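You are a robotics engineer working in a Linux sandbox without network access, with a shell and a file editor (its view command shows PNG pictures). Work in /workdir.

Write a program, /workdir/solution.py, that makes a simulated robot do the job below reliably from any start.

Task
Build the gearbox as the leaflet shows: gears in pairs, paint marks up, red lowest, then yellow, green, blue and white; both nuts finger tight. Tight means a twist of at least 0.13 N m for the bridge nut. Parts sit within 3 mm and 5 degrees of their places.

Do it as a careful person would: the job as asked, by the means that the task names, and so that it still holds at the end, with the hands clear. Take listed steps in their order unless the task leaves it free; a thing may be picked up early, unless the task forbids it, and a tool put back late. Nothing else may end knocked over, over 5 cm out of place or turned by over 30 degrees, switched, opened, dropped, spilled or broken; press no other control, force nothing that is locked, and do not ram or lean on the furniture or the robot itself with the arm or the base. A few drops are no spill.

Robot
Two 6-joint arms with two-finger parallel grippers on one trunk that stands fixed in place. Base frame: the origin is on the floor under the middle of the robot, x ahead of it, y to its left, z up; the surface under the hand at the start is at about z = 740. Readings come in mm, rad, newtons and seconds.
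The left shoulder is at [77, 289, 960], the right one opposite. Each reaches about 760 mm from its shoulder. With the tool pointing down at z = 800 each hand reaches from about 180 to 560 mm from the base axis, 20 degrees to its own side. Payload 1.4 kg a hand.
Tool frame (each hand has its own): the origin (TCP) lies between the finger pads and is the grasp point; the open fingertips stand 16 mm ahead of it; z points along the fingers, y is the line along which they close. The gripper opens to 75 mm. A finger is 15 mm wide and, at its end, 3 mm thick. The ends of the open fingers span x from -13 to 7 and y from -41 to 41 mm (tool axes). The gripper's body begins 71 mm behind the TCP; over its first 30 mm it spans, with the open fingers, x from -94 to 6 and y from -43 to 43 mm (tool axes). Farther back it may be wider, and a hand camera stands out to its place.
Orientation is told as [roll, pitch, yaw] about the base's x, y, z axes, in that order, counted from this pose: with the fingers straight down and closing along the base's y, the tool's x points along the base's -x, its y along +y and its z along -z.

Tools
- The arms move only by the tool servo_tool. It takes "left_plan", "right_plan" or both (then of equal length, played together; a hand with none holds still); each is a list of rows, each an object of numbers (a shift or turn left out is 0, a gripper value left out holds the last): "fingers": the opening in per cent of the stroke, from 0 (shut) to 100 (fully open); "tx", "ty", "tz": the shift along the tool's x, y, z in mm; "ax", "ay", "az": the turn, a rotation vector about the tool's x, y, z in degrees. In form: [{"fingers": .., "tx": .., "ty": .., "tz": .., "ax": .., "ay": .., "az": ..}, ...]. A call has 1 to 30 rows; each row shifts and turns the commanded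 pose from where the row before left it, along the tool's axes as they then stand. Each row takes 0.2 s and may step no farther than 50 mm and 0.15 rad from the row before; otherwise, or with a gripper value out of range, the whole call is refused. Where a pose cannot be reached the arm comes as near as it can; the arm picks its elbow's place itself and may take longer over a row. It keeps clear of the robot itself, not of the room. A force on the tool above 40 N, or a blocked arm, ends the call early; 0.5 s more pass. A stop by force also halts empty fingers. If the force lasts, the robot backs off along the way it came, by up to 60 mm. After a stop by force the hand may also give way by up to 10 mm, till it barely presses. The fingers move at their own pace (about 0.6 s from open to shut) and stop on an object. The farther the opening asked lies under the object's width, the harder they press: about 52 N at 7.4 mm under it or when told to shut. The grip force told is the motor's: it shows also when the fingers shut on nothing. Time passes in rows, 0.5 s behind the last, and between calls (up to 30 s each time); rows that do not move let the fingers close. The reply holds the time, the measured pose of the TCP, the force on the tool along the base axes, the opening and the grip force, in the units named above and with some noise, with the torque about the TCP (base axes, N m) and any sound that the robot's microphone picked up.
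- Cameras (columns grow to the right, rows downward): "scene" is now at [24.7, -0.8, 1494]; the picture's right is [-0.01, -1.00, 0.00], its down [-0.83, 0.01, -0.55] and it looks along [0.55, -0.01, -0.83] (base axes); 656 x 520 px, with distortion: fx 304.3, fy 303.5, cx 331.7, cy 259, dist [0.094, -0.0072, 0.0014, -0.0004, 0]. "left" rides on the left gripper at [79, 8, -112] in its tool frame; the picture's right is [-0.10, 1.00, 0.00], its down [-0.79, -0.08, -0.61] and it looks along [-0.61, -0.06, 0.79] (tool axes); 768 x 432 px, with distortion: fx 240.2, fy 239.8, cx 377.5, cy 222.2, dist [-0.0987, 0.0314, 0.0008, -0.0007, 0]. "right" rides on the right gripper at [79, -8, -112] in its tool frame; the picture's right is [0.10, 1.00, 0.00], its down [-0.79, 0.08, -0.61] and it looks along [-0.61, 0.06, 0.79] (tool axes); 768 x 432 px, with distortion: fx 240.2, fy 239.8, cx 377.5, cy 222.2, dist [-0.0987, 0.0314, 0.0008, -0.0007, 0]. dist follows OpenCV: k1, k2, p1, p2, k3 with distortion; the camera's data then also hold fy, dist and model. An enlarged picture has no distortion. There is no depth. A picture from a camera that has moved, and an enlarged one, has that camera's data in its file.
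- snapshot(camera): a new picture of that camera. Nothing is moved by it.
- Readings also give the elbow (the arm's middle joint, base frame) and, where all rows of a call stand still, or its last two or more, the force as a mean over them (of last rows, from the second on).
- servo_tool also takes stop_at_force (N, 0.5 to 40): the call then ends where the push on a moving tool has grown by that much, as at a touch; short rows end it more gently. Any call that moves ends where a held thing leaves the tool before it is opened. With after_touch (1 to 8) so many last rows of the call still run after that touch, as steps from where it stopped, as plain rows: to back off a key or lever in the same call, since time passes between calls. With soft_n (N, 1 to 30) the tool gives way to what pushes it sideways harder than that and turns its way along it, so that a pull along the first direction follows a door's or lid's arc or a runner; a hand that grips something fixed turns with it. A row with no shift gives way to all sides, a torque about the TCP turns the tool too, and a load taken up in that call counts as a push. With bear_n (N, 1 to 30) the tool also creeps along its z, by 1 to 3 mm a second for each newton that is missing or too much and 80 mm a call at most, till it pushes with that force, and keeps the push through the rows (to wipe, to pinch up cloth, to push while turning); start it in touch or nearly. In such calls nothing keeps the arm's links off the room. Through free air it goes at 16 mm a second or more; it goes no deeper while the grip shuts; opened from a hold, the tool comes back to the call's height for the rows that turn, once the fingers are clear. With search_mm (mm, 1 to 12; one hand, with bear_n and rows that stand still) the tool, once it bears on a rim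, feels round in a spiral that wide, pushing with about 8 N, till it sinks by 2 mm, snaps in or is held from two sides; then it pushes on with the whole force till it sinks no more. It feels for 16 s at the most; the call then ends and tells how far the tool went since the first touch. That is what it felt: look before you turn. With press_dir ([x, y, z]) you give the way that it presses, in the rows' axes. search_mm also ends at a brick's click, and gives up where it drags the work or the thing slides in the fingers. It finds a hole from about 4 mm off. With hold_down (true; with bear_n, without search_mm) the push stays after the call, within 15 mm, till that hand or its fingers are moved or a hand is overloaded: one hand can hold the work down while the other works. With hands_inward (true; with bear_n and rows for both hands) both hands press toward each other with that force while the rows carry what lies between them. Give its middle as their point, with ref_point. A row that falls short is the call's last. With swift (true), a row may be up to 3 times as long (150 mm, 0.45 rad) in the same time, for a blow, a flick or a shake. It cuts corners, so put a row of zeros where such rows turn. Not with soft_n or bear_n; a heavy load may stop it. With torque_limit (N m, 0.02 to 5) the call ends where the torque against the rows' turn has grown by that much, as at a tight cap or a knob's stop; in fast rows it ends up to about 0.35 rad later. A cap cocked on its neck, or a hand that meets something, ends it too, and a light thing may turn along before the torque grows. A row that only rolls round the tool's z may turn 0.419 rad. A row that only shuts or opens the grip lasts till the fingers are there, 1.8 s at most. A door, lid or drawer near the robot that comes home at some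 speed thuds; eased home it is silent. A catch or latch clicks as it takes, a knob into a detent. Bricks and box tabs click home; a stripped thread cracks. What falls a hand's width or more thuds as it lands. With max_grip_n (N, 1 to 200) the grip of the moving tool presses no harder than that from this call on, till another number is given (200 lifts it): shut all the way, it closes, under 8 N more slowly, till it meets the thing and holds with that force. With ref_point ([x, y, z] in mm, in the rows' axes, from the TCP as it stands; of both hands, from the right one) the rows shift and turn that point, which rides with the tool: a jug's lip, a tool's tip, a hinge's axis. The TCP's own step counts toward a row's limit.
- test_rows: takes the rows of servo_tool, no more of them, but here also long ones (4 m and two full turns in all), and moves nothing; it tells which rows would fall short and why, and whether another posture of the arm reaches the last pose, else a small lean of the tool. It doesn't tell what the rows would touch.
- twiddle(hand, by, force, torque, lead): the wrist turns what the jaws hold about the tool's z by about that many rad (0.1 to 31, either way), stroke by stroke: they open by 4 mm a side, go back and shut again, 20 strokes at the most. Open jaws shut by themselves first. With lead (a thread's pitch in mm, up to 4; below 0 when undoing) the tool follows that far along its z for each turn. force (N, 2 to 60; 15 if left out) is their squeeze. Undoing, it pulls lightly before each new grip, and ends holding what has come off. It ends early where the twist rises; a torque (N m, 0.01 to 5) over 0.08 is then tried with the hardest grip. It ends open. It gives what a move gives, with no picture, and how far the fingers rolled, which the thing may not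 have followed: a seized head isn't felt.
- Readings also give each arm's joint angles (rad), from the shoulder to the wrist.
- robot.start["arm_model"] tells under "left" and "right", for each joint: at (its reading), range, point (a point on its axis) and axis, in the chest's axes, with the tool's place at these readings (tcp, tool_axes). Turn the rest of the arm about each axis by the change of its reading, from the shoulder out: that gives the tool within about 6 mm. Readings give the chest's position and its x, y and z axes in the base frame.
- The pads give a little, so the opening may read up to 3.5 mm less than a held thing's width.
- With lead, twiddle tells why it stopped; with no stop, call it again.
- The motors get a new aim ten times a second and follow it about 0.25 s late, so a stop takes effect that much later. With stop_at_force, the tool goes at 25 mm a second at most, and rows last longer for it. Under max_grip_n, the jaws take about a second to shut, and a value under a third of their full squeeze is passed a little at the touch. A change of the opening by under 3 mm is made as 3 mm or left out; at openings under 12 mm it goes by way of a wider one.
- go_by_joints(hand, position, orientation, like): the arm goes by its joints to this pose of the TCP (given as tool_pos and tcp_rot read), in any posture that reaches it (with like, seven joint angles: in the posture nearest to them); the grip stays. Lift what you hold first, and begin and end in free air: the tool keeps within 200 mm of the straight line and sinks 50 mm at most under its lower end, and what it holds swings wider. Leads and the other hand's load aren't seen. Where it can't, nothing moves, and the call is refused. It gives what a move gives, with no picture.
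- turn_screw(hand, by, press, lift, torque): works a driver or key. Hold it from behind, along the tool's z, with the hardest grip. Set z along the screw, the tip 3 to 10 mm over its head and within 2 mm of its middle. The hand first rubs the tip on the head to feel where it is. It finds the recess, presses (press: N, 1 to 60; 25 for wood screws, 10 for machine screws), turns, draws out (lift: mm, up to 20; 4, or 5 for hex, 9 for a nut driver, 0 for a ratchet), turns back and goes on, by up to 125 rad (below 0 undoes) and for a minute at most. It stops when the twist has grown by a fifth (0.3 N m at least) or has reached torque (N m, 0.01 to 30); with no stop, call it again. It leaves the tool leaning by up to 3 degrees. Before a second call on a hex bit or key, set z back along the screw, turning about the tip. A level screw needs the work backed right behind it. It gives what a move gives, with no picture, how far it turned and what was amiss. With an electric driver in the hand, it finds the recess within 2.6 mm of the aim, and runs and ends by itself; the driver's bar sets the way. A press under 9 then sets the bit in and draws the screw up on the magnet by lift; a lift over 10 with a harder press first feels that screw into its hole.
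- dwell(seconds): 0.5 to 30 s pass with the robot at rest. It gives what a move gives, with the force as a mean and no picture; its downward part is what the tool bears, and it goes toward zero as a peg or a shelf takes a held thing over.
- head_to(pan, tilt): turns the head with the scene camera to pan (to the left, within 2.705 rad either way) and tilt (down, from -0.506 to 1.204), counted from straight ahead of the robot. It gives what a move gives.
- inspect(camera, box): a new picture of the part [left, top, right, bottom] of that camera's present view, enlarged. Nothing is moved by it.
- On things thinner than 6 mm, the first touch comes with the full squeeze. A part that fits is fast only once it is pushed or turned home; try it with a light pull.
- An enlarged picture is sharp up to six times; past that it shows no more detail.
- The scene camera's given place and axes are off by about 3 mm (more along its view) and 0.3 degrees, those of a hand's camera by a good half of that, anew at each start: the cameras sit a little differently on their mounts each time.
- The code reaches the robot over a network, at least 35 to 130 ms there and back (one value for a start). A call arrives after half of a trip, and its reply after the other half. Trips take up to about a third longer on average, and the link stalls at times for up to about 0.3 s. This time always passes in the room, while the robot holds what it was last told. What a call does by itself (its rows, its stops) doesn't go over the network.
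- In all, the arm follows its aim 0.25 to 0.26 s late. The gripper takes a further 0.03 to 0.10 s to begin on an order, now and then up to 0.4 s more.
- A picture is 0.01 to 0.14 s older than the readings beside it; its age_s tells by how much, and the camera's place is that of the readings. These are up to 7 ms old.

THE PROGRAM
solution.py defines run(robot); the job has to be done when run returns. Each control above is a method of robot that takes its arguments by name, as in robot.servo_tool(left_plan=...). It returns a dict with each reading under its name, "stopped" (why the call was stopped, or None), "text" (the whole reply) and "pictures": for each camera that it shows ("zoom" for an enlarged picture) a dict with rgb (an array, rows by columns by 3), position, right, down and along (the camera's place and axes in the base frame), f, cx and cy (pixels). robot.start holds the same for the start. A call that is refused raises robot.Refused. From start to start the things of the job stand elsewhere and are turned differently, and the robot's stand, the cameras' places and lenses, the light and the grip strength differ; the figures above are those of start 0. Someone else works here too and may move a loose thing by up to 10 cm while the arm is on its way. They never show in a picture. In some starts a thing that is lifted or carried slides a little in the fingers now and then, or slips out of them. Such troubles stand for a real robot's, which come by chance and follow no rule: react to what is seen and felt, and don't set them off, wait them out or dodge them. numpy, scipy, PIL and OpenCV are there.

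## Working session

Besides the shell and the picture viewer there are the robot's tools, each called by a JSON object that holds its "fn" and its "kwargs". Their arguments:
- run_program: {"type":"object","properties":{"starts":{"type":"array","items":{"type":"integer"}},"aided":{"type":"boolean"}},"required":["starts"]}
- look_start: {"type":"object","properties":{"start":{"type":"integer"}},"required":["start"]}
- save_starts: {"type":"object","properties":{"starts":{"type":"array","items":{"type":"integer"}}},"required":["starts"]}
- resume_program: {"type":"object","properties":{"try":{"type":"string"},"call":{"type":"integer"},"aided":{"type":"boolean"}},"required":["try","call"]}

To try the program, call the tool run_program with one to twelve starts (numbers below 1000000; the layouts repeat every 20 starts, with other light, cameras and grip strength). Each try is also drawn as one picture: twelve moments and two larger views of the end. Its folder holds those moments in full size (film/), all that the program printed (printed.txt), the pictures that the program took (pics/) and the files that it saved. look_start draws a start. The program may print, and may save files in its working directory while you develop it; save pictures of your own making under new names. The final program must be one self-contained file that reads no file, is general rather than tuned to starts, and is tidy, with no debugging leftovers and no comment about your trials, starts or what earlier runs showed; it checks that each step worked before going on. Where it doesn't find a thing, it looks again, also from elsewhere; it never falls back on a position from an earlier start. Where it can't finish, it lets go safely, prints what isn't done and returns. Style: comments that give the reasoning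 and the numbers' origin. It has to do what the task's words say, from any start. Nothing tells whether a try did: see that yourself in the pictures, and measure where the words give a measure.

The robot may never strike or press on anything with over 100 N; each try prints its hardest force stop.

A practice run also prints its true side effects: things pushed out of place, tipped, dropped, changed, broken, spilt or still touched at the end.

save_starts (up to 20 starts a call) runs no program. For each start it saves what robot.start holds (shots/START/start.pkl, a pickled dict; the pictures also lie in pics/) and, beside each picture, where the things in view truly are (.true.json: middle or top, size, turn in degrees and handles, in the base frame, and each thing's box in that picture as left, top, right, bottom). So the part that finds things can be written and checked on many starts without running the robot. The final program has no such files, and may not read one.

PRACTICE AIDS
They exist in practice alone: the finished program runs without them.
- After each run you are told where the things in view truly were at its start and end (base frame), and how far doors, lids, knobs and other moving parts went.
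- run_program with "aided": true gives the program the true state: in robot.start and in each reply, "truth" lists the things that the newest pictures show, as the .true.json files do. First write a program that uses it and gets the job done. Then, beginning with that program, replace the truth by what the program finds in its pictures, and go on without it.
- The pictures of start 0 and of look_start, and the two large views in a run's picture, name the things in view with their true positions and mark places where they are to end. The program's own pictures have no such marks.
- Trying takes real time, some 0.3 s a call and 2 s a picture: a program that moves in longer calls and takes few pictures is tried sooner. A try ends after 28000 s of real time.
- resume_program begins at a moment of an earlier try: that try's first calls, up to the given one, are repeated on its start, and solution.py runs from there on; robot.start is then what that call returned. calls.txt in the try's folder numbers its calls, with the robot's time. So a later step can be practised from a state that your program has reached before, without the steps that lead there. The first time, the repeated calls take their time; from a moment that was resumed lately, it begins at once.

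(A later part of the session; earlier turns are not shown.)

{"fn": "resume_program", "kwargs": {"try": "026_start6", "call": 605}}

```text
start 6: the program ran to its end; ended at 1127 s after 123 calls; force stops 0; side effects: bridge nut0 is still touched; picture: runs/027_start6/film.png
truly, at the start (base frame, mm): thin gear shaft middle [590.0, 225.0, 829.0], turned -90.0 degrees; small thrust collar middle [360.0, 65.0, 756.0], turned -90.0 degrees; red marked bright gear middle [495.0, 240.0, 761.0], turned -90.0 degrees; yellow marked bright gear middle [375.0, 150.0, 761.0], turned -90.0 degrees; green marked bright gear middle [585.0, 150.0, 761.0], turned -90.0 degrees; blue marked bright gear middle [485.0, 160.0, 761.0], turned -90.0 degrees; white marked bright gear middle [390.0, 250.0, 761.0], turned -90.0 degrees; small shaft sleeve middle [355.0, 0.0, 758.0], turned -90.0 degrees; thick gear shaft middle [590.0, -295.0, 829.0], turned -90.0 degrees; large thrust collar middle [360.0, -125.0, 756.0], turned -90.0 degrees; red marked dark gear middle [375.0, -225.0, 761.0], turned -90.0 degrees; yellow marked dark gear middle [510.0, -355.0, 761.0], turned -90.0 degrees; green marked dark gear middle [490.0, -235.0, 761.0], turned -90.0 degrees; blue marked dark gear middle [395.0, -345.0, 761.0], turned -90.0 degrees; white marked dark gear middle [587.0, -210.0, 761.0], turned -90.0 degrees; large shaft sleeve middle [355.0, -60.0, 758.0], turned -90.0 degrees
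truly, at the end (base frame, mm): thin gear shaft middle [476.0, 8.0, 834.0], turned -118.0 degrees; small thrust collar middle [476.0, 8.0, 786.0], turned -116.0 degrees; red marked bright gear middle [476.0, 8.0, 799.0], turned -134.0 degrees; yellow marked bright gear middle [476.0, 8.0, 818.0], turned -130.0 degrees; green marked bright gear middle [476.0, 8.0, 837.0], turned -140.0 degrees; blue marked bright gear middle [476.0, 8.0, 856.0], turned -80.0 degrees; white marked bright gear middle [475.0, 8.0, 875.0], turned -132.0 degrees; thick gear shaft middle [475.0, -54.0, 834.0], turned -60.0 degrees; red marked dark gear middle [475.0, -54.0, 799.0], turned -45.0 degrees; yellow marked dark gear middle [475.0, -54.0, 818.0], turned -25.0 degrees; green marked dark gear middle [474.0, -54.0, 837.0], turned -41.0 degrees; blue marked dark gear middle [474.0, -54.0, 856.0], turned -24.0 degrees; white marked dark gear middle [474.0, -54.0, 875.0], turned -41.0 degrees; large shaft sleeve middle [474.0, -54.0, 891.0], turned -171.0 degrees; bearing bridge middle [474.0, -29.0, 904.0], turned -91.0 degrees; bridge nut middle [477.0, 70.0, 917.0], turned -96.0 degrees
```

```bash
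cd /workdir && cut -c1-220 runs/027_start6/log.txt
```

```text
cmd 24.1 torque [0.2  0.1  0.13 0.12] yaw 25.6 gap 16.0 wind -0.2906366678079053 []
cmd 20.7 torque [0.17 0.16 0.13 0.16] yaw 22.3 gap 16.0 wind -0.32917001231459464 []
cmd 17.2 torque [0.2  0.21 0.19 0.13] yaw 19.1 gap 16.0 wind -0.3491656400406029 []
cmd 13.8 torque [0.3  0.22 0.19 0.22] yaw 16.1 gap 16.0 wind -0.4320092967260536 []
  obs 1 0.67 [468.99  67.63 922.6 ] d [ 0.05 -0.02  0.32] [-0.21  0.46 15.58] t 1017
cmd 10.4 torque [0.34 0.3  0.27 0.2 ] yaw 13.0 gap 16.0 wind -0.4914667193513067 []
cmd 6.9 torque [0.41 0.35 0.3  0.28] yaw 9.8 gap 16.0 wind -0.5252031384454436 []
cmd 3.5 torque [0.46 0.41 0.39 0.41] yaw 6.9 gap 16.0 wind -0.6351040429620858 []
cmd 0.0 torque [0.6  0.51 0.48 0.44] yaw 4.1 gap 16.0 wind -0.7245487049913857 []
  obs 2 0.67 [469.08  67.66 922.57] d [0.14 0.01 0.3 ] [-0.26  0.45  4.52] t 1034
cmd -3.4 torque [0.56 0.56 0.52 0.46] yaw 0.7 gap 16.3 wind -0.7448934632393628 []
cmd -6.8 torque [0.78 0.67 0.6  0.59] yaw -2.2 gap 16.3 wind -0.8129444657239238 []
cmd -10.3 torque [0.77 0.68 0.61 0.58] yaw -5.2 gap 16.6 wind -0.8958084504428637 []
cmd -13.7 torque [0.7  0.77 0.71 0.62] yaw -8.7 gap 16.6 wind -0.904160962711893 []
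  obs 3 0.71 [468.73  66.47 922.72] d [-0.21 -1.18  0.44] [-0.49  0.43 -3.55] t 1051
cmd -17.1 torque [0.71 0.65 0.61 0.53] yaw -12.4 gap 17.0 wind -0.8360837197580747 []
cmd -20.6 torque [0.64 0.57 0.57 0.56] yaw -16.0 gap 17.3 wind -0.8131049825129373 []
cmd -24.0 torque [0.64 0.57 0.52 0.45] yaw -20.1 gap 17.6 wind -0.7125082356852421 []
cmd -27.5 torque [0.6  0.53 0.49 0.48] yaw -23.7 gap 17.9 wind -0.6871532558173055 []
  obs 4 0.42 [468.16  66.64 924.02] d [-0.79 -1.01  1.75] [ -0.59  -0.59 -22.31] t 1068
cmd -30.9 torque [0.56 0.49 0.45 0.44] yaw -27.1 gap 18.2 wind -0.6619964582437823 []
cmd -34.3 torque [0.43 0.4  0.37 0.37] yaw -31.0 gap 18.2 wind -0.5999375527312636 []
cmd -37.8 torque [0.44 0.38 0.32 0.32] yaw -34.8 gap 18.2 wind -0.5396996600820577 []
cmd -41.2 torque [0.31 0.31 0.25 0.32] yaw -38.7 gap 18.2 wind -0.4718938637975212 []
  obs 5 0.36 [468.87  67.14 923.11] d [-0.07 -0.51  0.84] [ -0.48  -0.44 -38.61] t 1085
cmd -44.6 torque [0.31 0.23 0.28 0.15] yaw -42.4 gap 18.2 wind -0.4170916524601301 []
cmd -48.1 torque [0.2  0.17 0.18 0.14] yaw -46.4 gap 18.2 wind -0.31235996655493203 []
cmd -51.5 torque [0.1  0.05 0.05 0.04] yaw -50.6 gap 17.9 wind -0.19679931124033156 []
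cmd -55.0 torque [ 0.04  0.05  0.01 -0.02] yaw -54.3 gap 17.6 wind -0.1390440146548716 []
  obs 6 0.49 [470.13  68.41 922.64] d [1.19 0.77 0.37] [  0.76  -0.07 -61.11] t 1102
cmd -58.4 torque [-0.03 -0.03 -0.06 -0.05] yaw -58.0 gap 17.0 wind -0.09710999175189583 []
cmd -61.8 torque [-0.12 -0.11 -0.14 -0.14] yaw -61.9 gap 16.6 wind -0.01406441370019551 []
cmd -65.3 torque [-0.13 -0.18 -0.11 -0.12] yaw -65.5 gap 16.0 wind -0.00512407273530302 []
cmd -68.7 torque [0.32 0.3  0.33 0.31] yaw -66.5 gap 16.0 wind -0.425146267768991 []
  obs 7 0.58 [470.38  68.06 922.27] d [ 1.44  0.42 -0.  ] [ -0.48   0.22 -66.11] t 1119
cmd -72.1 torque [0.66 0.62 0.59 0.58] yaw -68.0 gap 16.0 wind -0.7749514449572681 []
```

```bash
cd /workdir; ls; wc -l src/*; cat build.py ed.py dev.py
```

```text
ba.pkl
ba.py
base.py
build.py
cal18.pkl
dev.py
e1.py
e10.py
e11.py
e12.py
e13.py
e14.py
e15.py
e16.py
e2.py
e3.py
e4.py
e5.py
e6.py
e7.py
e8.py
e9.py
ed.py
fake.py
fitk.py
kin.py
kin_body.txt
lib.py
meas.pkl
mont.py
off.py
pics
plot.py
reach.py
runs
sfm.py
shots
showlog.py
solution.py
src
start0
t1.py
t10.py
t11.py
t12.py
t13.py
t14.py
t15.py
t16.py
t17.py
t18.py
t19.py
t2.py
t20.py
t21.py
t22.py
t23.py
t24.py
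t25.py
t26.py
t27.py
t28.py
t29.py
t3.py
t30.py
t31.py
t32.py
t33.py
t34.py
t35.py
t36.py
t4.py
t5.py
t6.py
t7.py
t8.py
t9.py
tracks.pkl
vis.py
  143 src/10_geometry.py
   67 src/20_kinematics.py
   59 src/25_arm.py
  159 src/27_motion.py
  155 src/30_calibration.py
  250 src/40_fitting.py
  120 src/45_parts.py
   99 src/50_survey.py
  106 src/55_room.py
   71 src/60_bench.py
  191 src/65_handling.py
  162 src/70_steps.py
 1582 total
import sys,glob
def lib(upto=99):
    return ''.join(open(f).read() for f in sorted(glob.glob('/workdir/src/*.py')) if int(f.split('/')[-1][:2])<=upto)
if __name__=='__main__':
    open('/workdir/lib.py','w').write(lib())
    if len(sys.argv)>1: open('/workdir/solution.py','w').write(lib()+'\n'+open('/workdir/dev.py').read()+'\n'+open(sys.argv[1]).read())
def sub(f,a,b,n=1):
    f='/workdir/src/'+[x for x in __import__('os').listdir('/workdir/src') if x.startswith(f)][0]
    s=open(f).read();assert s.count(a)>=1,(f,a);open(f,'w').write(s.replace(a,b) if n==0 else s.replace(a,b,n))
def redef(f,name,text):
    """replace a top-level def/class by name"""
    import re
    f='/workdir/src/'+[x for x in __import__('os').listdir('/workdir/src') if x.startswith(f)][0]
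    s=open(f).read();m=re.search(r'^(def|class) '+name+r'\b',s,re.M);assert m,name
    e=re.search(r'\n\n\n(?=\S)',s[m.start():]);end=m.start()+e.start()+1 if e else len(s)
    open(f,'w').write(s[:m.start()]+text.strip('\n')+'\n'+s[end:])
import pickle, time, os
def save(name,obj): pickle.dump(obj,open(name+'.pkl','wb'))
np.set_printoptions(precision=2,suppress=True,linewidth=170)
def dump_arms(arms):
    return {a.name:{k:v for k,v in a.__dict__.items() if k not in('robot',)} for a in arms}
def load_arms(robot,d):
    out=[]
    for h in ('left','right'):
        a=Arm.__new__(Arm);a.__dict__.update(d[h]);a.robot=robot;a.read(robot.start) if h+'_tool_pos' in robot.start else None;out.append(a)
    return out
import io
class _P(pickle.Pickler):
    def persistent_id(s,o):
        if type(o).__name__=='Robot' or type(o).__name__=='Spy': return 'robot'
    def reducer_override(s,o):
        if isinstance(o,type) or not (type(o).__name__ in globals() and globals()[type(o).__name__] is type(o)) or type(o).__module__.split('.')[0] in('numpy','scipy'): return NotImplemented
        d=dict(o.__dict__)
        if type(o).__name__=='View': d.pop('image')
        return (dict,(),None,None,iter([('__cls__',type(o).__name__),('d',d)]))
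def save(name,obj):
    with open(name+'.pkl','wb') as f: _P(f).dump(obj)
def restore(path,robot=None):
    u=pickle.Unpickler(open(path,'rb'));u.persistent_load=lambda i:robot;memo={}
    def conv(o):
        if id(o) in memo: return memo[id(o)]
        if isinstance(o,dict) and '__cls__' in o:
            c=globals()[o['__cls__']];n=c.__new__(c);memo[id(o)]=n
            n.__dict__.update({k:conv(v) for k,v in o['d'].items()})
            if o['__cls__']=='View': n.image=n.rgb.astype(np.float32)
            return n
        if isinstance(o,dict): return {k:conv(v) for k,v in o.items()}
        if isinstance(o,(list,tuple)): return type(o)(conv(v) for v in o)
        return o
    o=u.load();return conv(o)
def cube(c,r): return np.array(c)+r*np.array([[i,j,k] for i in(-1,1) for j in(-1,1) for k in(-1,1)])
def overlay(v,items,s=1.0,text=''):
    im=v.rgb[...,::-1].copy()
    for shape,pose in items:
        for u in visible_edges(shape,v,pose.p,pose.R)[1]: cv2.circle(im,tuple(np.int32(np.round(u*16))),16,(255,0,255),-1,cv2.LINE_AA,4)
    if s!=1: im=cv2.resize(im,None,fx=s,fy=s,interpolation=cv2.INTER_AREA)
    cv2.putText(im,text,(3,14),0,0.5,(0,255,0));return im
def rim_misses(shape,v,pose):
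    out=[]
    for rim in shape.rims:
        one=Shape([rim],shape.tubes,silhouettes=False);P,u,n,f=visible_edges(one,v,pose.p,pose.R)
        if len(P)<8: out.append(np.nan);continue
        m,c=nearest_edges(v,u,n,f,max(.4*v.scale(pose.p),1.3))
        ctr=pose.point([0,sum(rim[3:]),rim[1]]);k=np.sum((v.project(P+0.01*unit(P-ctr))-u)*n,1)/0.01
        w=c*k*k;out.append(np.sum(c*k*m)/w.sum())
    return np.array(out)

_N=[0]
def note(*a):
    with open('log.txt','a') as f: print(*a,file=f)
_observe=observe
def observe(arm,shape,prior,turns=((0,0,0),)):
    pose,view=_observe(arm,shape,prior,turns);_N[0]+=1
    os.makedirs('obs',exist_ok=True)
    cv2.imwrite('obs/%03d.jpg'%_N[0],overlay(view,[(shape,pose)],0.5,'%d %.2f'%(_N[0],pose.support)))
    note('  obs',_N[0],'%.2f'%pose.support,pose.p,'d',pose.p-prior.p,np.degrees(turn_of(pose.R)),'t %.0f'%arm.reply['clock'])
    return pose,view
def st(a,t=''): note('  ',t,'err',a.p-a.goal[0],'rot',np.degrees(turn_of(a.R@a.goal[1].T)),'F',a.force,'gap',a.gap)
def checkpoint(bench,name):
    save(name,bench);bench.robot.dwell(seconds=0.5);note('checkpoint',name)
```

```bash
cd /workdir; cat src/10_geometry* src/20_kinematics* src/25_arm* src/27_motion*
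```

```text
from copy import copy
from functools import lru_cache
from itertools import product

import cv2
import numpy as np
import scipy.sparse as sparse
from scipy.sparse.csgraph import connected_components
from scipy.spatial.transform import Rotation

# ------------------------------------------------------------------------------------------------
# Geometry.  Lengths are in mm, angles in rad, everything in the base frame unless said otherwise.
# ------------------------------------------------------------------------------------------------
UP = np.array([0.0, 0.0, 1.0])
TOOL_DOWN = np.diag([-1.0, 1.0, -1.0])      # the pose from which roll, pitch and yaw are counted


class Trouble(Exception):
    """A step did not work; the text says what is amiss."""


def vec(*values):
    return np.array(values, float)


def norm(v):
    return float(np.linalg.norm(v))


def unit(v):
    return v / np.maximum(np.linalg.norm(v, axis=-1, keepdims=True), 1e-12)


def wrap(angle, period=2 * np.pi):
    return (angle + period / 2) % period - period / 2


def turn(rotvec):
    return cv2.Rodrigues(np.asarray(rotvec, float))[0]


def turn_of(matrix):
    return Rotation.from_matrix(matrix).as_rotvec()


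def squared_up(matrix):
    """The rotation nearest to a matrix whose entries were rounded."""
    u, _, vt = np.linalg.svd(matrix)
    return u @ vt


def cross_matrix(v):
    return np.cross(np.eye(3), v[..., None, :])


def tool_axes(yaw, lean):
    """Tool axes with a level closing line, the fingers leaning forward from straight down."""
    return turn(yaw * UP) @ turn(vec(0, -lean, 0)) @ TOOL_DOWN


def swing(a, b):
    """The shortest rotation that takes the unit vector a to b."""
    axis = np.cross(a, b)
    return turn(unit(axis) * np.arctan2(norm(axis), a @ b))


def heading(angle):
    """Level unit vectors at these angles from the base's x."""
    angle = np.asarray(angle, float)
    return np.stack([np.cos(angle), np.sin(angle), np.zeros_like(angle)], -1)


def rigid_fit(a, b):
    """The shift and turn that bring the points a nearest to the points b."""
    a, b = np.array(a), np.array(b)
    R = Rotation.align_vectors(b - b.mean(0), a - a.mean(0))[0].as_matrix()
    return b.mean(0) - R @ a.mean(0), R


def at_height(point, z):
    return vec(point[0], point[1], z)


def sample(image, pixels):
    """An image's channels at these pixels, interpolated."""
    flat = np.asarray(pixels, np.float32).reshape(-1, 2)
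    grid = np.resize(flat, (len(flat) // 1024 + 1, 1024, 2))     # remap wants short rows
    values = cv2.remap(image, grid, None, cv2.INTER_LINEAR, borderMode=cv2.BORDER_REPLICATE)
    return values.reshape(-1, image.shape[2])[:len(flat)].reshape(*np.shape(pixels)[:-1], image.shape[2])


class View:
    """A picture with its camera: R's columns are the picture's right, down and along."""

    def __init__(self, picture):
        self.rgb = picture["rgb"]
        self.image = self.rgb.astype(np.float32)
        self.size = vec(self.rgb.shape[1], self.rgb.shape[0])
        self.pos = np.array(picture["position"], float)
        self.R = squared_up(np.array([picture["right"], picture["down"], picture["along"]]).T)
        self.f = vec(picture["f"], picture.get("fy", picture["f"]))
        self.centre = vec(picture["cx"], picture["cy"]) - 0.5     # told from the pixel's corner
        self.dist = picture.get("dist")
        self.hand = None     # for a hand's camera: the tool's place and axes, its gap, what it holds

    def distort(self, xy):
        if self.dist is None:
            return xy
        k1, k2, p1, p2, k3 = self.dist
        x, y = xy[..., 0], xy[..., 1]
        r2 = x * x + y * y
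        gain = 1 + r2 * (k1 + r2 * (k2 + r2 * k3))
        return np.stack([x * gain + 2 * p1 * x * y + p2 * (r2 + 2 * x * x),
                         y * gain + p1 * (r2 + 2 * y * y) + 2 * p2 * x * y], -1)

    def project(self, points):
        local = (np.asarray(points, float) - self.pos) @ self.R
        # The clip keeps points beside or behind the camera out of the picture.
        xy = np.clip(local[..., :2] / np.maximum(local[..., 2:], 1e-3), -2.5, 2.5)
        return self.distort(xy) * self.f + self.centre

    def bearings(self, pixels):
        """Unit rays through these pixels of an enlarged picture, in the camera's axes."""
        xy = (np.asarray(pixels, float) - self.centre) / self.f
        return unit(np.concatenate([xy, np.ones_like(xy[..., :1])], -1))

    def on_plane(self, pixels, z):
        rays = self.bearings(pixels) @ self.R.T
        return self.pos + rays * ((z - self.pos[2]) / rays[..., 2:])

    def inside(self, pixels, margin=1.0):
        return np.all((pixels >= margin) & (pixels <= self.size - 1 - margin), -1)

    def scale(self, point):
        """Pixels per mm at a point."""
        return self.f[0] / max((point - self.pos) @ self.R[:, 2], 1.0)

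    def sample(self, pixels):
        return sample(self.image, pixels)

    def colours(self, points):
        return self.sample(self.project(points))


# ------------------------------------------------------------------------------------------------
# The arm's kinematics, and how its true pose differs from what the motors tell.
# ------------------------------------------------------------------------------------------------
class Chain:
    """The six moving joints of one arm, from robot.start["arm_model"]."""

    def __init__(self, model, chest):
        self.moving = [i for i, (low, high) in enumerate(model["range"]) if high > low]
        self.q0 = np.array(model["at"])[self.moving]
        self.limits = np.array(model["range"])[self.moving]
        self.points = np.array(model["point"])[self.moving] + chest
        self.axes = unit(np.array(model["axis"])[self.moving])
        self.tcp = np.array(model["tcp"]) + chest
        self.R = squared_up(np.array(model["tool_axes"]).T)

    def moved(self, shift, R):
        """The same chain, turned about the origin and shifted."""
        chain = copy(self)
        chain.points, chain.axes = shift + self.points @ R.T, self.axes @ R.T
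        chain.tcp, chain.R = shift + R @ self.tcp, R @ self.R
        return chain

    def frames(self, q):
        """The tool's position and axes, and a point and the axis of each joint."""
        R, t, points, axes = np.eye(3), np.zeros(3), [], []
        for point, axis, angle in zip(self.points, self.axes, q - self.q0):
            points.append(R @ point + t)
            axes.append(R @ axis)
            step = turn(axis * angle)
            t, R = t + R @ (point - step @ point), R @ step
        return R @ self.tcp + t, R @ self.R, np.array(points), np.array(axes)

    def pose(self, q):
        return self.frames(q)[:2]

    def jacobian(self, q, point=None):
        """Shift of the TCP (or of a point that rides with it) and turn, per rad of each joint."""
        tcp, _, points, axes = self.frames(q)
        return np.vstack([np.cross(axes, (tcp if point is None else point) - points).T, axes.T])

    def solve(self, p, R, q):
        """Joint angles for a pose by damped least squares, and by how much they miss it."""
        weight = np.repeat([1.0, 200.0], 3)      # a turn counts by what it moves the wrist
        for _ in range(30):
            now, axes = self.pose(q)
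            miss = weight * np.r_[p - now, turn_of(R @ axes.T)]
            if norm(miss) < 0.005:
                break
            J = weight[:, None] * self.jacobian(q)
            step = np.linalg.solve(J.T @ J + 25 * np.eye(6), J.T @ miss)
            q = np.clip(q + step * min(1, 0.3 / np.abs(step).max()), *self.limits.T)
        return q, norm(miss)

    def gravity(self, q, load=0.0):
        """The torque (N m) of the links' weight, and of a load (kg) at the TCP, on each joint."""
        tcp, _, points, axes = self.frames(q)
        # Rough masses of upper arm, forearm, the two wrist links and the gripper of a light arm.
        masses = [(1, 1.3, (points[1] + points[2]) / 2), (2, 1.0, (points[2] + points[3]) / 2),
                  (3, 0.45, points[4]), (4, 0.4, points[5]), (5, 0.7, (points[5] + tcp) / 2),
                  (5, load, tcp)]
        torque = np.zeros(6)
        for last, mass, centre in masses:
            lever = np.cross(centre - points[:last + 1], -UP)
            torque[:last + 1] += 9.81e-3 * mass * np.sum(axes[:last + 1] * lever, 1)
        return torque

STROKE = 75.0                # the gripper's full opening
# An arm's errors, with how large each may be before any picture is taken: six joint offsets (the
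# tool is told to be off by 2 to 6 degrees), the camera's shift and turn on its mount (told: 1.7 mm
# and 0.17 degrees), the give of joints 2 to 5 under their load, in rad per N m, and the play of
# joint 1, which bears no weight, so that its link trails the motor.
ERROR_SPREAD = np.r_[np.radians([3, 2, 2, 3, 3, 4]), [1.7] * 3, [0.003] * 3,
                     3e-4, 3e-4, 3e-3, 3e-3, 1.2e-3]
ERROR_GUESS = np.r_[np.zeros(12), 4e-4, 3e-4, 4e-3, 4e-3, 2.4e-3]
# What the model leaves unexplained in each joint from one posture to the next.
JOINT_SCATTER = np.radians([0.06, 0.04, 0.04, 0.05, 0.07, 0.07])


class Posture:
    """Motor angles, where link 1 lies in its play (-1 to 1), and the load (kg) in the hand."""

    def __init__(self, q, slack=0.0, load=0.0):
        self.q, self.slack, self.load = q, slack, load


class ArmModel:
    """Turns motor angles into the true pose of the tool and of its camera, and back."""

    def __init__(self, name, start):
        self.name = name
        self.chain = Chain(start["arm_model"][name], np.round(start["chest position"]))
        self.links = self.chain      # `chain` is what the robot reckons with, `links` the true one
        self.errors = ERROR_GUESS.copy()
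        self.lens = View(start["pictures"][name])
        p, R = self.chain.tcp, self.chain.R
        self.mount = R.T @ (self.lens.pos - p), R.T @ self.lens.R

    def deviation(self, posture):
        """Link angles minus motor angles."""
        give = np.r_[0, self.errors[12:16], 0] * self.chain.gravity(posture.q, posture.load)
        return self.errors[:6] + give + np.r_[posture.slack * self.errors[16], np.zeros(5)]

    def tool_pose(self, posture):
        return self.links.pose(posture.q + self.deviation(posture))

    def true_mount(self):
        return self.mount[0] + self.errors[6:9], turn(self.errors[9:12]) @ self.mount[1]

    def camera_pose(self, posture):
        (p, R), (shift, axes) = self.tool_pose(posture), self.true_mount()
        return p + R @ shift, R @ axes

    def error_effects(self, posture):
        """How each of the errors shifts and turns the camera."""
        q = posture.q + self.deviation(posture)
        by_joint = self.links.jacobian(q, self.camera_pose(posture)[0])
        by_load = by_joint * self.chain.gravity(posture.q, posture.load)
        return np.hstack([by_joint, np.kron(np.eye(2), self.links.pose(q)[1]), by_load[:, 1:5],
                          by_joint[:, :1] * posture.slack])

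    def motor_angles(self, view, near):
        """The motor angles behind a picture: its camera data are finer than the joint readings."""
        R = view.R @ self.mount[1].T
        return self.chain.solve(view.pos - R @ self.mount[0], R, near)[0]


# ------------------------------------------------------------------------------------------------
# Moving an arm to true poses.
# ------------------------------------------------------------------------------------------------
# How far each motor's aim must lead for the joint to slip, from hysteresis loops of small steps.
STICTION = vec(0.0035, 0.010, 0.006, 0.005, 0.004, 0.004)
SOFTNESS = 1 / vec(80, 80, 80, 9, 9, 10)     # rad that a motor yields per N m, from weighed loads
PARK = vec(270, 450, 1000)      # of the left hand: out of the scene camera's view of the mat
ELBOW_OUT = vec(0.3, 0.6, 1.2, 1.0, 1.57, 0.0)      # an ordinary working posture, to solve from


def eased(count):
    """Fractions of a way for so many rows, gentle at both ends."""
    t = np.arange(1, count + 1) / count
    return t if count < 4 else (t + t * t * (3 - 2 * t) * 2) / 3


class Arm(ArmModel):
    def __init__(self, robot, name):
        super().__init__(name, robot.start)
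        self.robot = robot
        self.side = 1 if name == "left" else -1
        self.parking = PARK * [1, self.side, 1], tool_axes(0, 0.3)
        self.posture = Posture(self.chain.q0)
        self.aim = self.chain.q0         # the motors' command, which the robot does not tell
        self.bias = np.zeros(6)          # the part of it that makes up for unforeseen shortfalls
        self.held = None                 # the shape in the fingers, and its pose in the tool's axes
        self.read(robot.start)
        self.goal = self.tool_pose(self.posture)

    # -- readings
    def read(self, reply):
        """Takes in a reply.  Its joint angles are rounded to 0.1 degree; the TCP refines them."""
        value = lambda key: np.array(reply[f"{self.name}_{key}"], float)
        q = value("joint angles")[self.chain.moving]
        p, R = self.chain.pose(q)
        told = Rotation.from_euler("xyz", value("tcp_rot")).as_matrix() @ TOOL_DOWN
        weight = np.r_[[1 / 0.05] * 3, [1 / 6e-4] * 9]
        J = np.vstack([self.chain.jacobian(q), np.eye(6)])
        miss = np.r_[value("tool_pos") - p, turn_of(told @ R.T), np.zeros(6)]
        self.moved_to(q + np.linalg.lstsq(weight[:, None] * J, weight * miss, rcond=None)[0])
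        self.gap, self.force = float(value("finger_gap")), value("ft_force")
        self.torque, self.reply = value("torque"), reply

    def moved_to(self, q):
        slack = self.posture.slack - (q[0] - self.posture.q[0]) / max(self.errors[16], 1e-4)
        self.posture = Posture(q, np.clip(slack, -1, 1), self.posture.load)
        self.p, self.R = self.tool_pose(self.posture)

    def look(self, points=None):
        """A picture, free of distortion, of the part of the view that holds these points (or of
        all of it), with the camera where it truly is."""
        self.lens.pos, self.lens.R = self.camera_pose(self.posture)
        reply = self.robot.inspect(camera=self.name, box=box_round(self.lens, points))
        view = View(reply["pictures"]["zoom"])
        self.moved_to(self.motor_angles(view, self.posture.q))
        view.pos, view.R = self.camera_pose(self.posture)
        view.hand = self.p, self.R, self.gap, self.held
        return view

    def sees(self, point):
        """Whether a point lies in the picture of this hand's camera, clear of its rim."""
        self.lens.pos, self.lens.R = self.camera_pose(self.posture)
        return self.lens.inside(self.lens.project(point), 15)

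    # -- planning
    def links_for(self, p, R, near=None, bend=0.7):
        """Link angles for a true pose, or None where a joint comes near its limit or the elbow is
        bent less than `bend`; at 0.7 the arm has 14 mm of reach to spare."""
        q, miss = self.links.solve(p, R, ELBOW_OUT if near is None else near)
        low, high = self.chain.limits.T + self.errors[:6]
        return q if miss < 0.2 and q[2] > bend and np.all((q > low + 0.04) & (q < high - 0.04)) else None

    def poses_to(self, p, R, step, start=None):
        """Poses along a straight line from the last goal, about `step` apart."""
        p0, R0 = self.goal if start is None else start
        spin = turn_of(R @ R0.T)
        count = max(1, int(np.ceil(max(norm(p - p0) / step, norm(spin) / 0.08))))
        return [(p0 + t * (p - p0), turn(t * spin) @ R0) for t in eased(count)]

    def aims_for(self, poses):
        """Motor aims that bring the tool through these true poses, with friction, play and load
        allowed for.  A joint that need not move is aimed where it is, so that friction holds it."""
        aims, way, slack, motors = [], np.zeros(6), self.posture.slack, self.posture.q
        links = passed = motors + self.deviation(self.posture)
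        for p, R in poses:
            links = self.links.solve(p, R, links)[0]
            moves = np.abs(links - passed) > 6e-4
            way, passed = np.where(moves, np.sign(links - passed), way), np.where(moves, links, passed)
            slack = -way[0] if way[0] else slack
            motors = links - self.deviation(Posture(motors, slack, self.posture.load))
            burden = self.chain.gravity(motors, self.posture.load) - self.chain.gravity(motors)
            aims.append(motors + way * STICTION - burden * SOFTNESS + self.bias)
        self.goal, self.expected = poses[-1], motors
        return aims

    def rows_for(self, aims, opening=None):
        """servo_tool rows that take the command through these motor aims."""
        rows = []
        for aim in aims:
            (p0, R0), (p1, R1) = self.chain.pose(self.aim), self.chain.pose(aim)
            spin = turn_of(R0.T @ R1)
            parts = int(max(norm(p1 - p0) / 48, norm(spin) / 0.145)) + 1
            for k in range(parts):
                shift = (R0 @ turn(spin * k / parts)).T @ (p1 - p0) / parts
                rows.append(dict(zip(("tx", "ty", "tz", "ax", "ay", "az"),
                                     map(float, np.r_[shift, np.degrees(spin / parts)]))))
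            self.aim = aim
        if opening is not None:
            rows[0]["fingers"] = float(np.clip(100 * opening / STROKE, 0, 100))
        return rows

    # -- moving
    def play(self, rows, **options):
        for first in range(0, len(rows), 30):
            reply = self.robot.servo_tool(**{self.name + "_plan": rows[first:first + 30]}, **options)
            self.read(reply)
            if reply["stopped"]:
                self.aim, self.bias, self.goal = self.posture.q, np.zeros(6), (self.p, self.R)
                raise Trouble(f"the {self.name} arm was stopped: {reply['stopped']}")

    def follow(self, poses, opening=None, learn=0.0):
        """Goes through the poses.  In free air, `learn` feeds what it fell short into the bias."""
        self.play(self.rows_for(self.aims_for(poses), opening))
        self.bias = np.clip(self.bias + learn * (self.expected - self.posture.q), -0.04, 0.04)

    def go(self, p, R=None, step=25.0, opening=None, learn=0.0):
        self.follow(self.poses_to(p, self.goal[1] if R is None else R, step), opening, learn)

    def park(self):
        self.go(*self.parking, step=35)

    def set_fingers(self, opening):
        self.play([{"fingers": 100 * min(opening / STROKE, 1.0)}])

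    def bearing_of(self, point):
        """The yaw at which the tool faces away from the shoulder at this point."""
        x, y, _ = point - self.links.points[0]
        return np.arctan2(y, x)

    def jump(self, p, R):
        """Goes by the joints, which also puts the motors' command at a known place."""
        orientation = Rotation.from_matrix(R @ TOOL_DOWN).as_euler("xyz")
        self.read(self.robot.go_by_joints(hand=self.name, position=p.tolist(),
                                          orientation=orientation.tolist()))
        self.aim = self.chain.solve(p, R, self.posture.q)[0]
        self.bias, self.goal = np.zeros(6), (self.p, self.R)


def box_round(view, points):
    """The box for an enlarged picture that holds these points: sharp up to six times."""
    if points is None:
        return [0, 0, *map(int, view.size)]
    pixels = view.project(points).reshape(-1, 2)
    low, high = pixels.min(0), pixels.max(0)
    half = np.minimum(np.maximum((high - low) / 2, view.size / 12), view.size / 2)
    middle = np.clip((low + high) / 2, half, view.size - half)
    return [int(x) for x in np.r_[middle - half, middle + half]]
```

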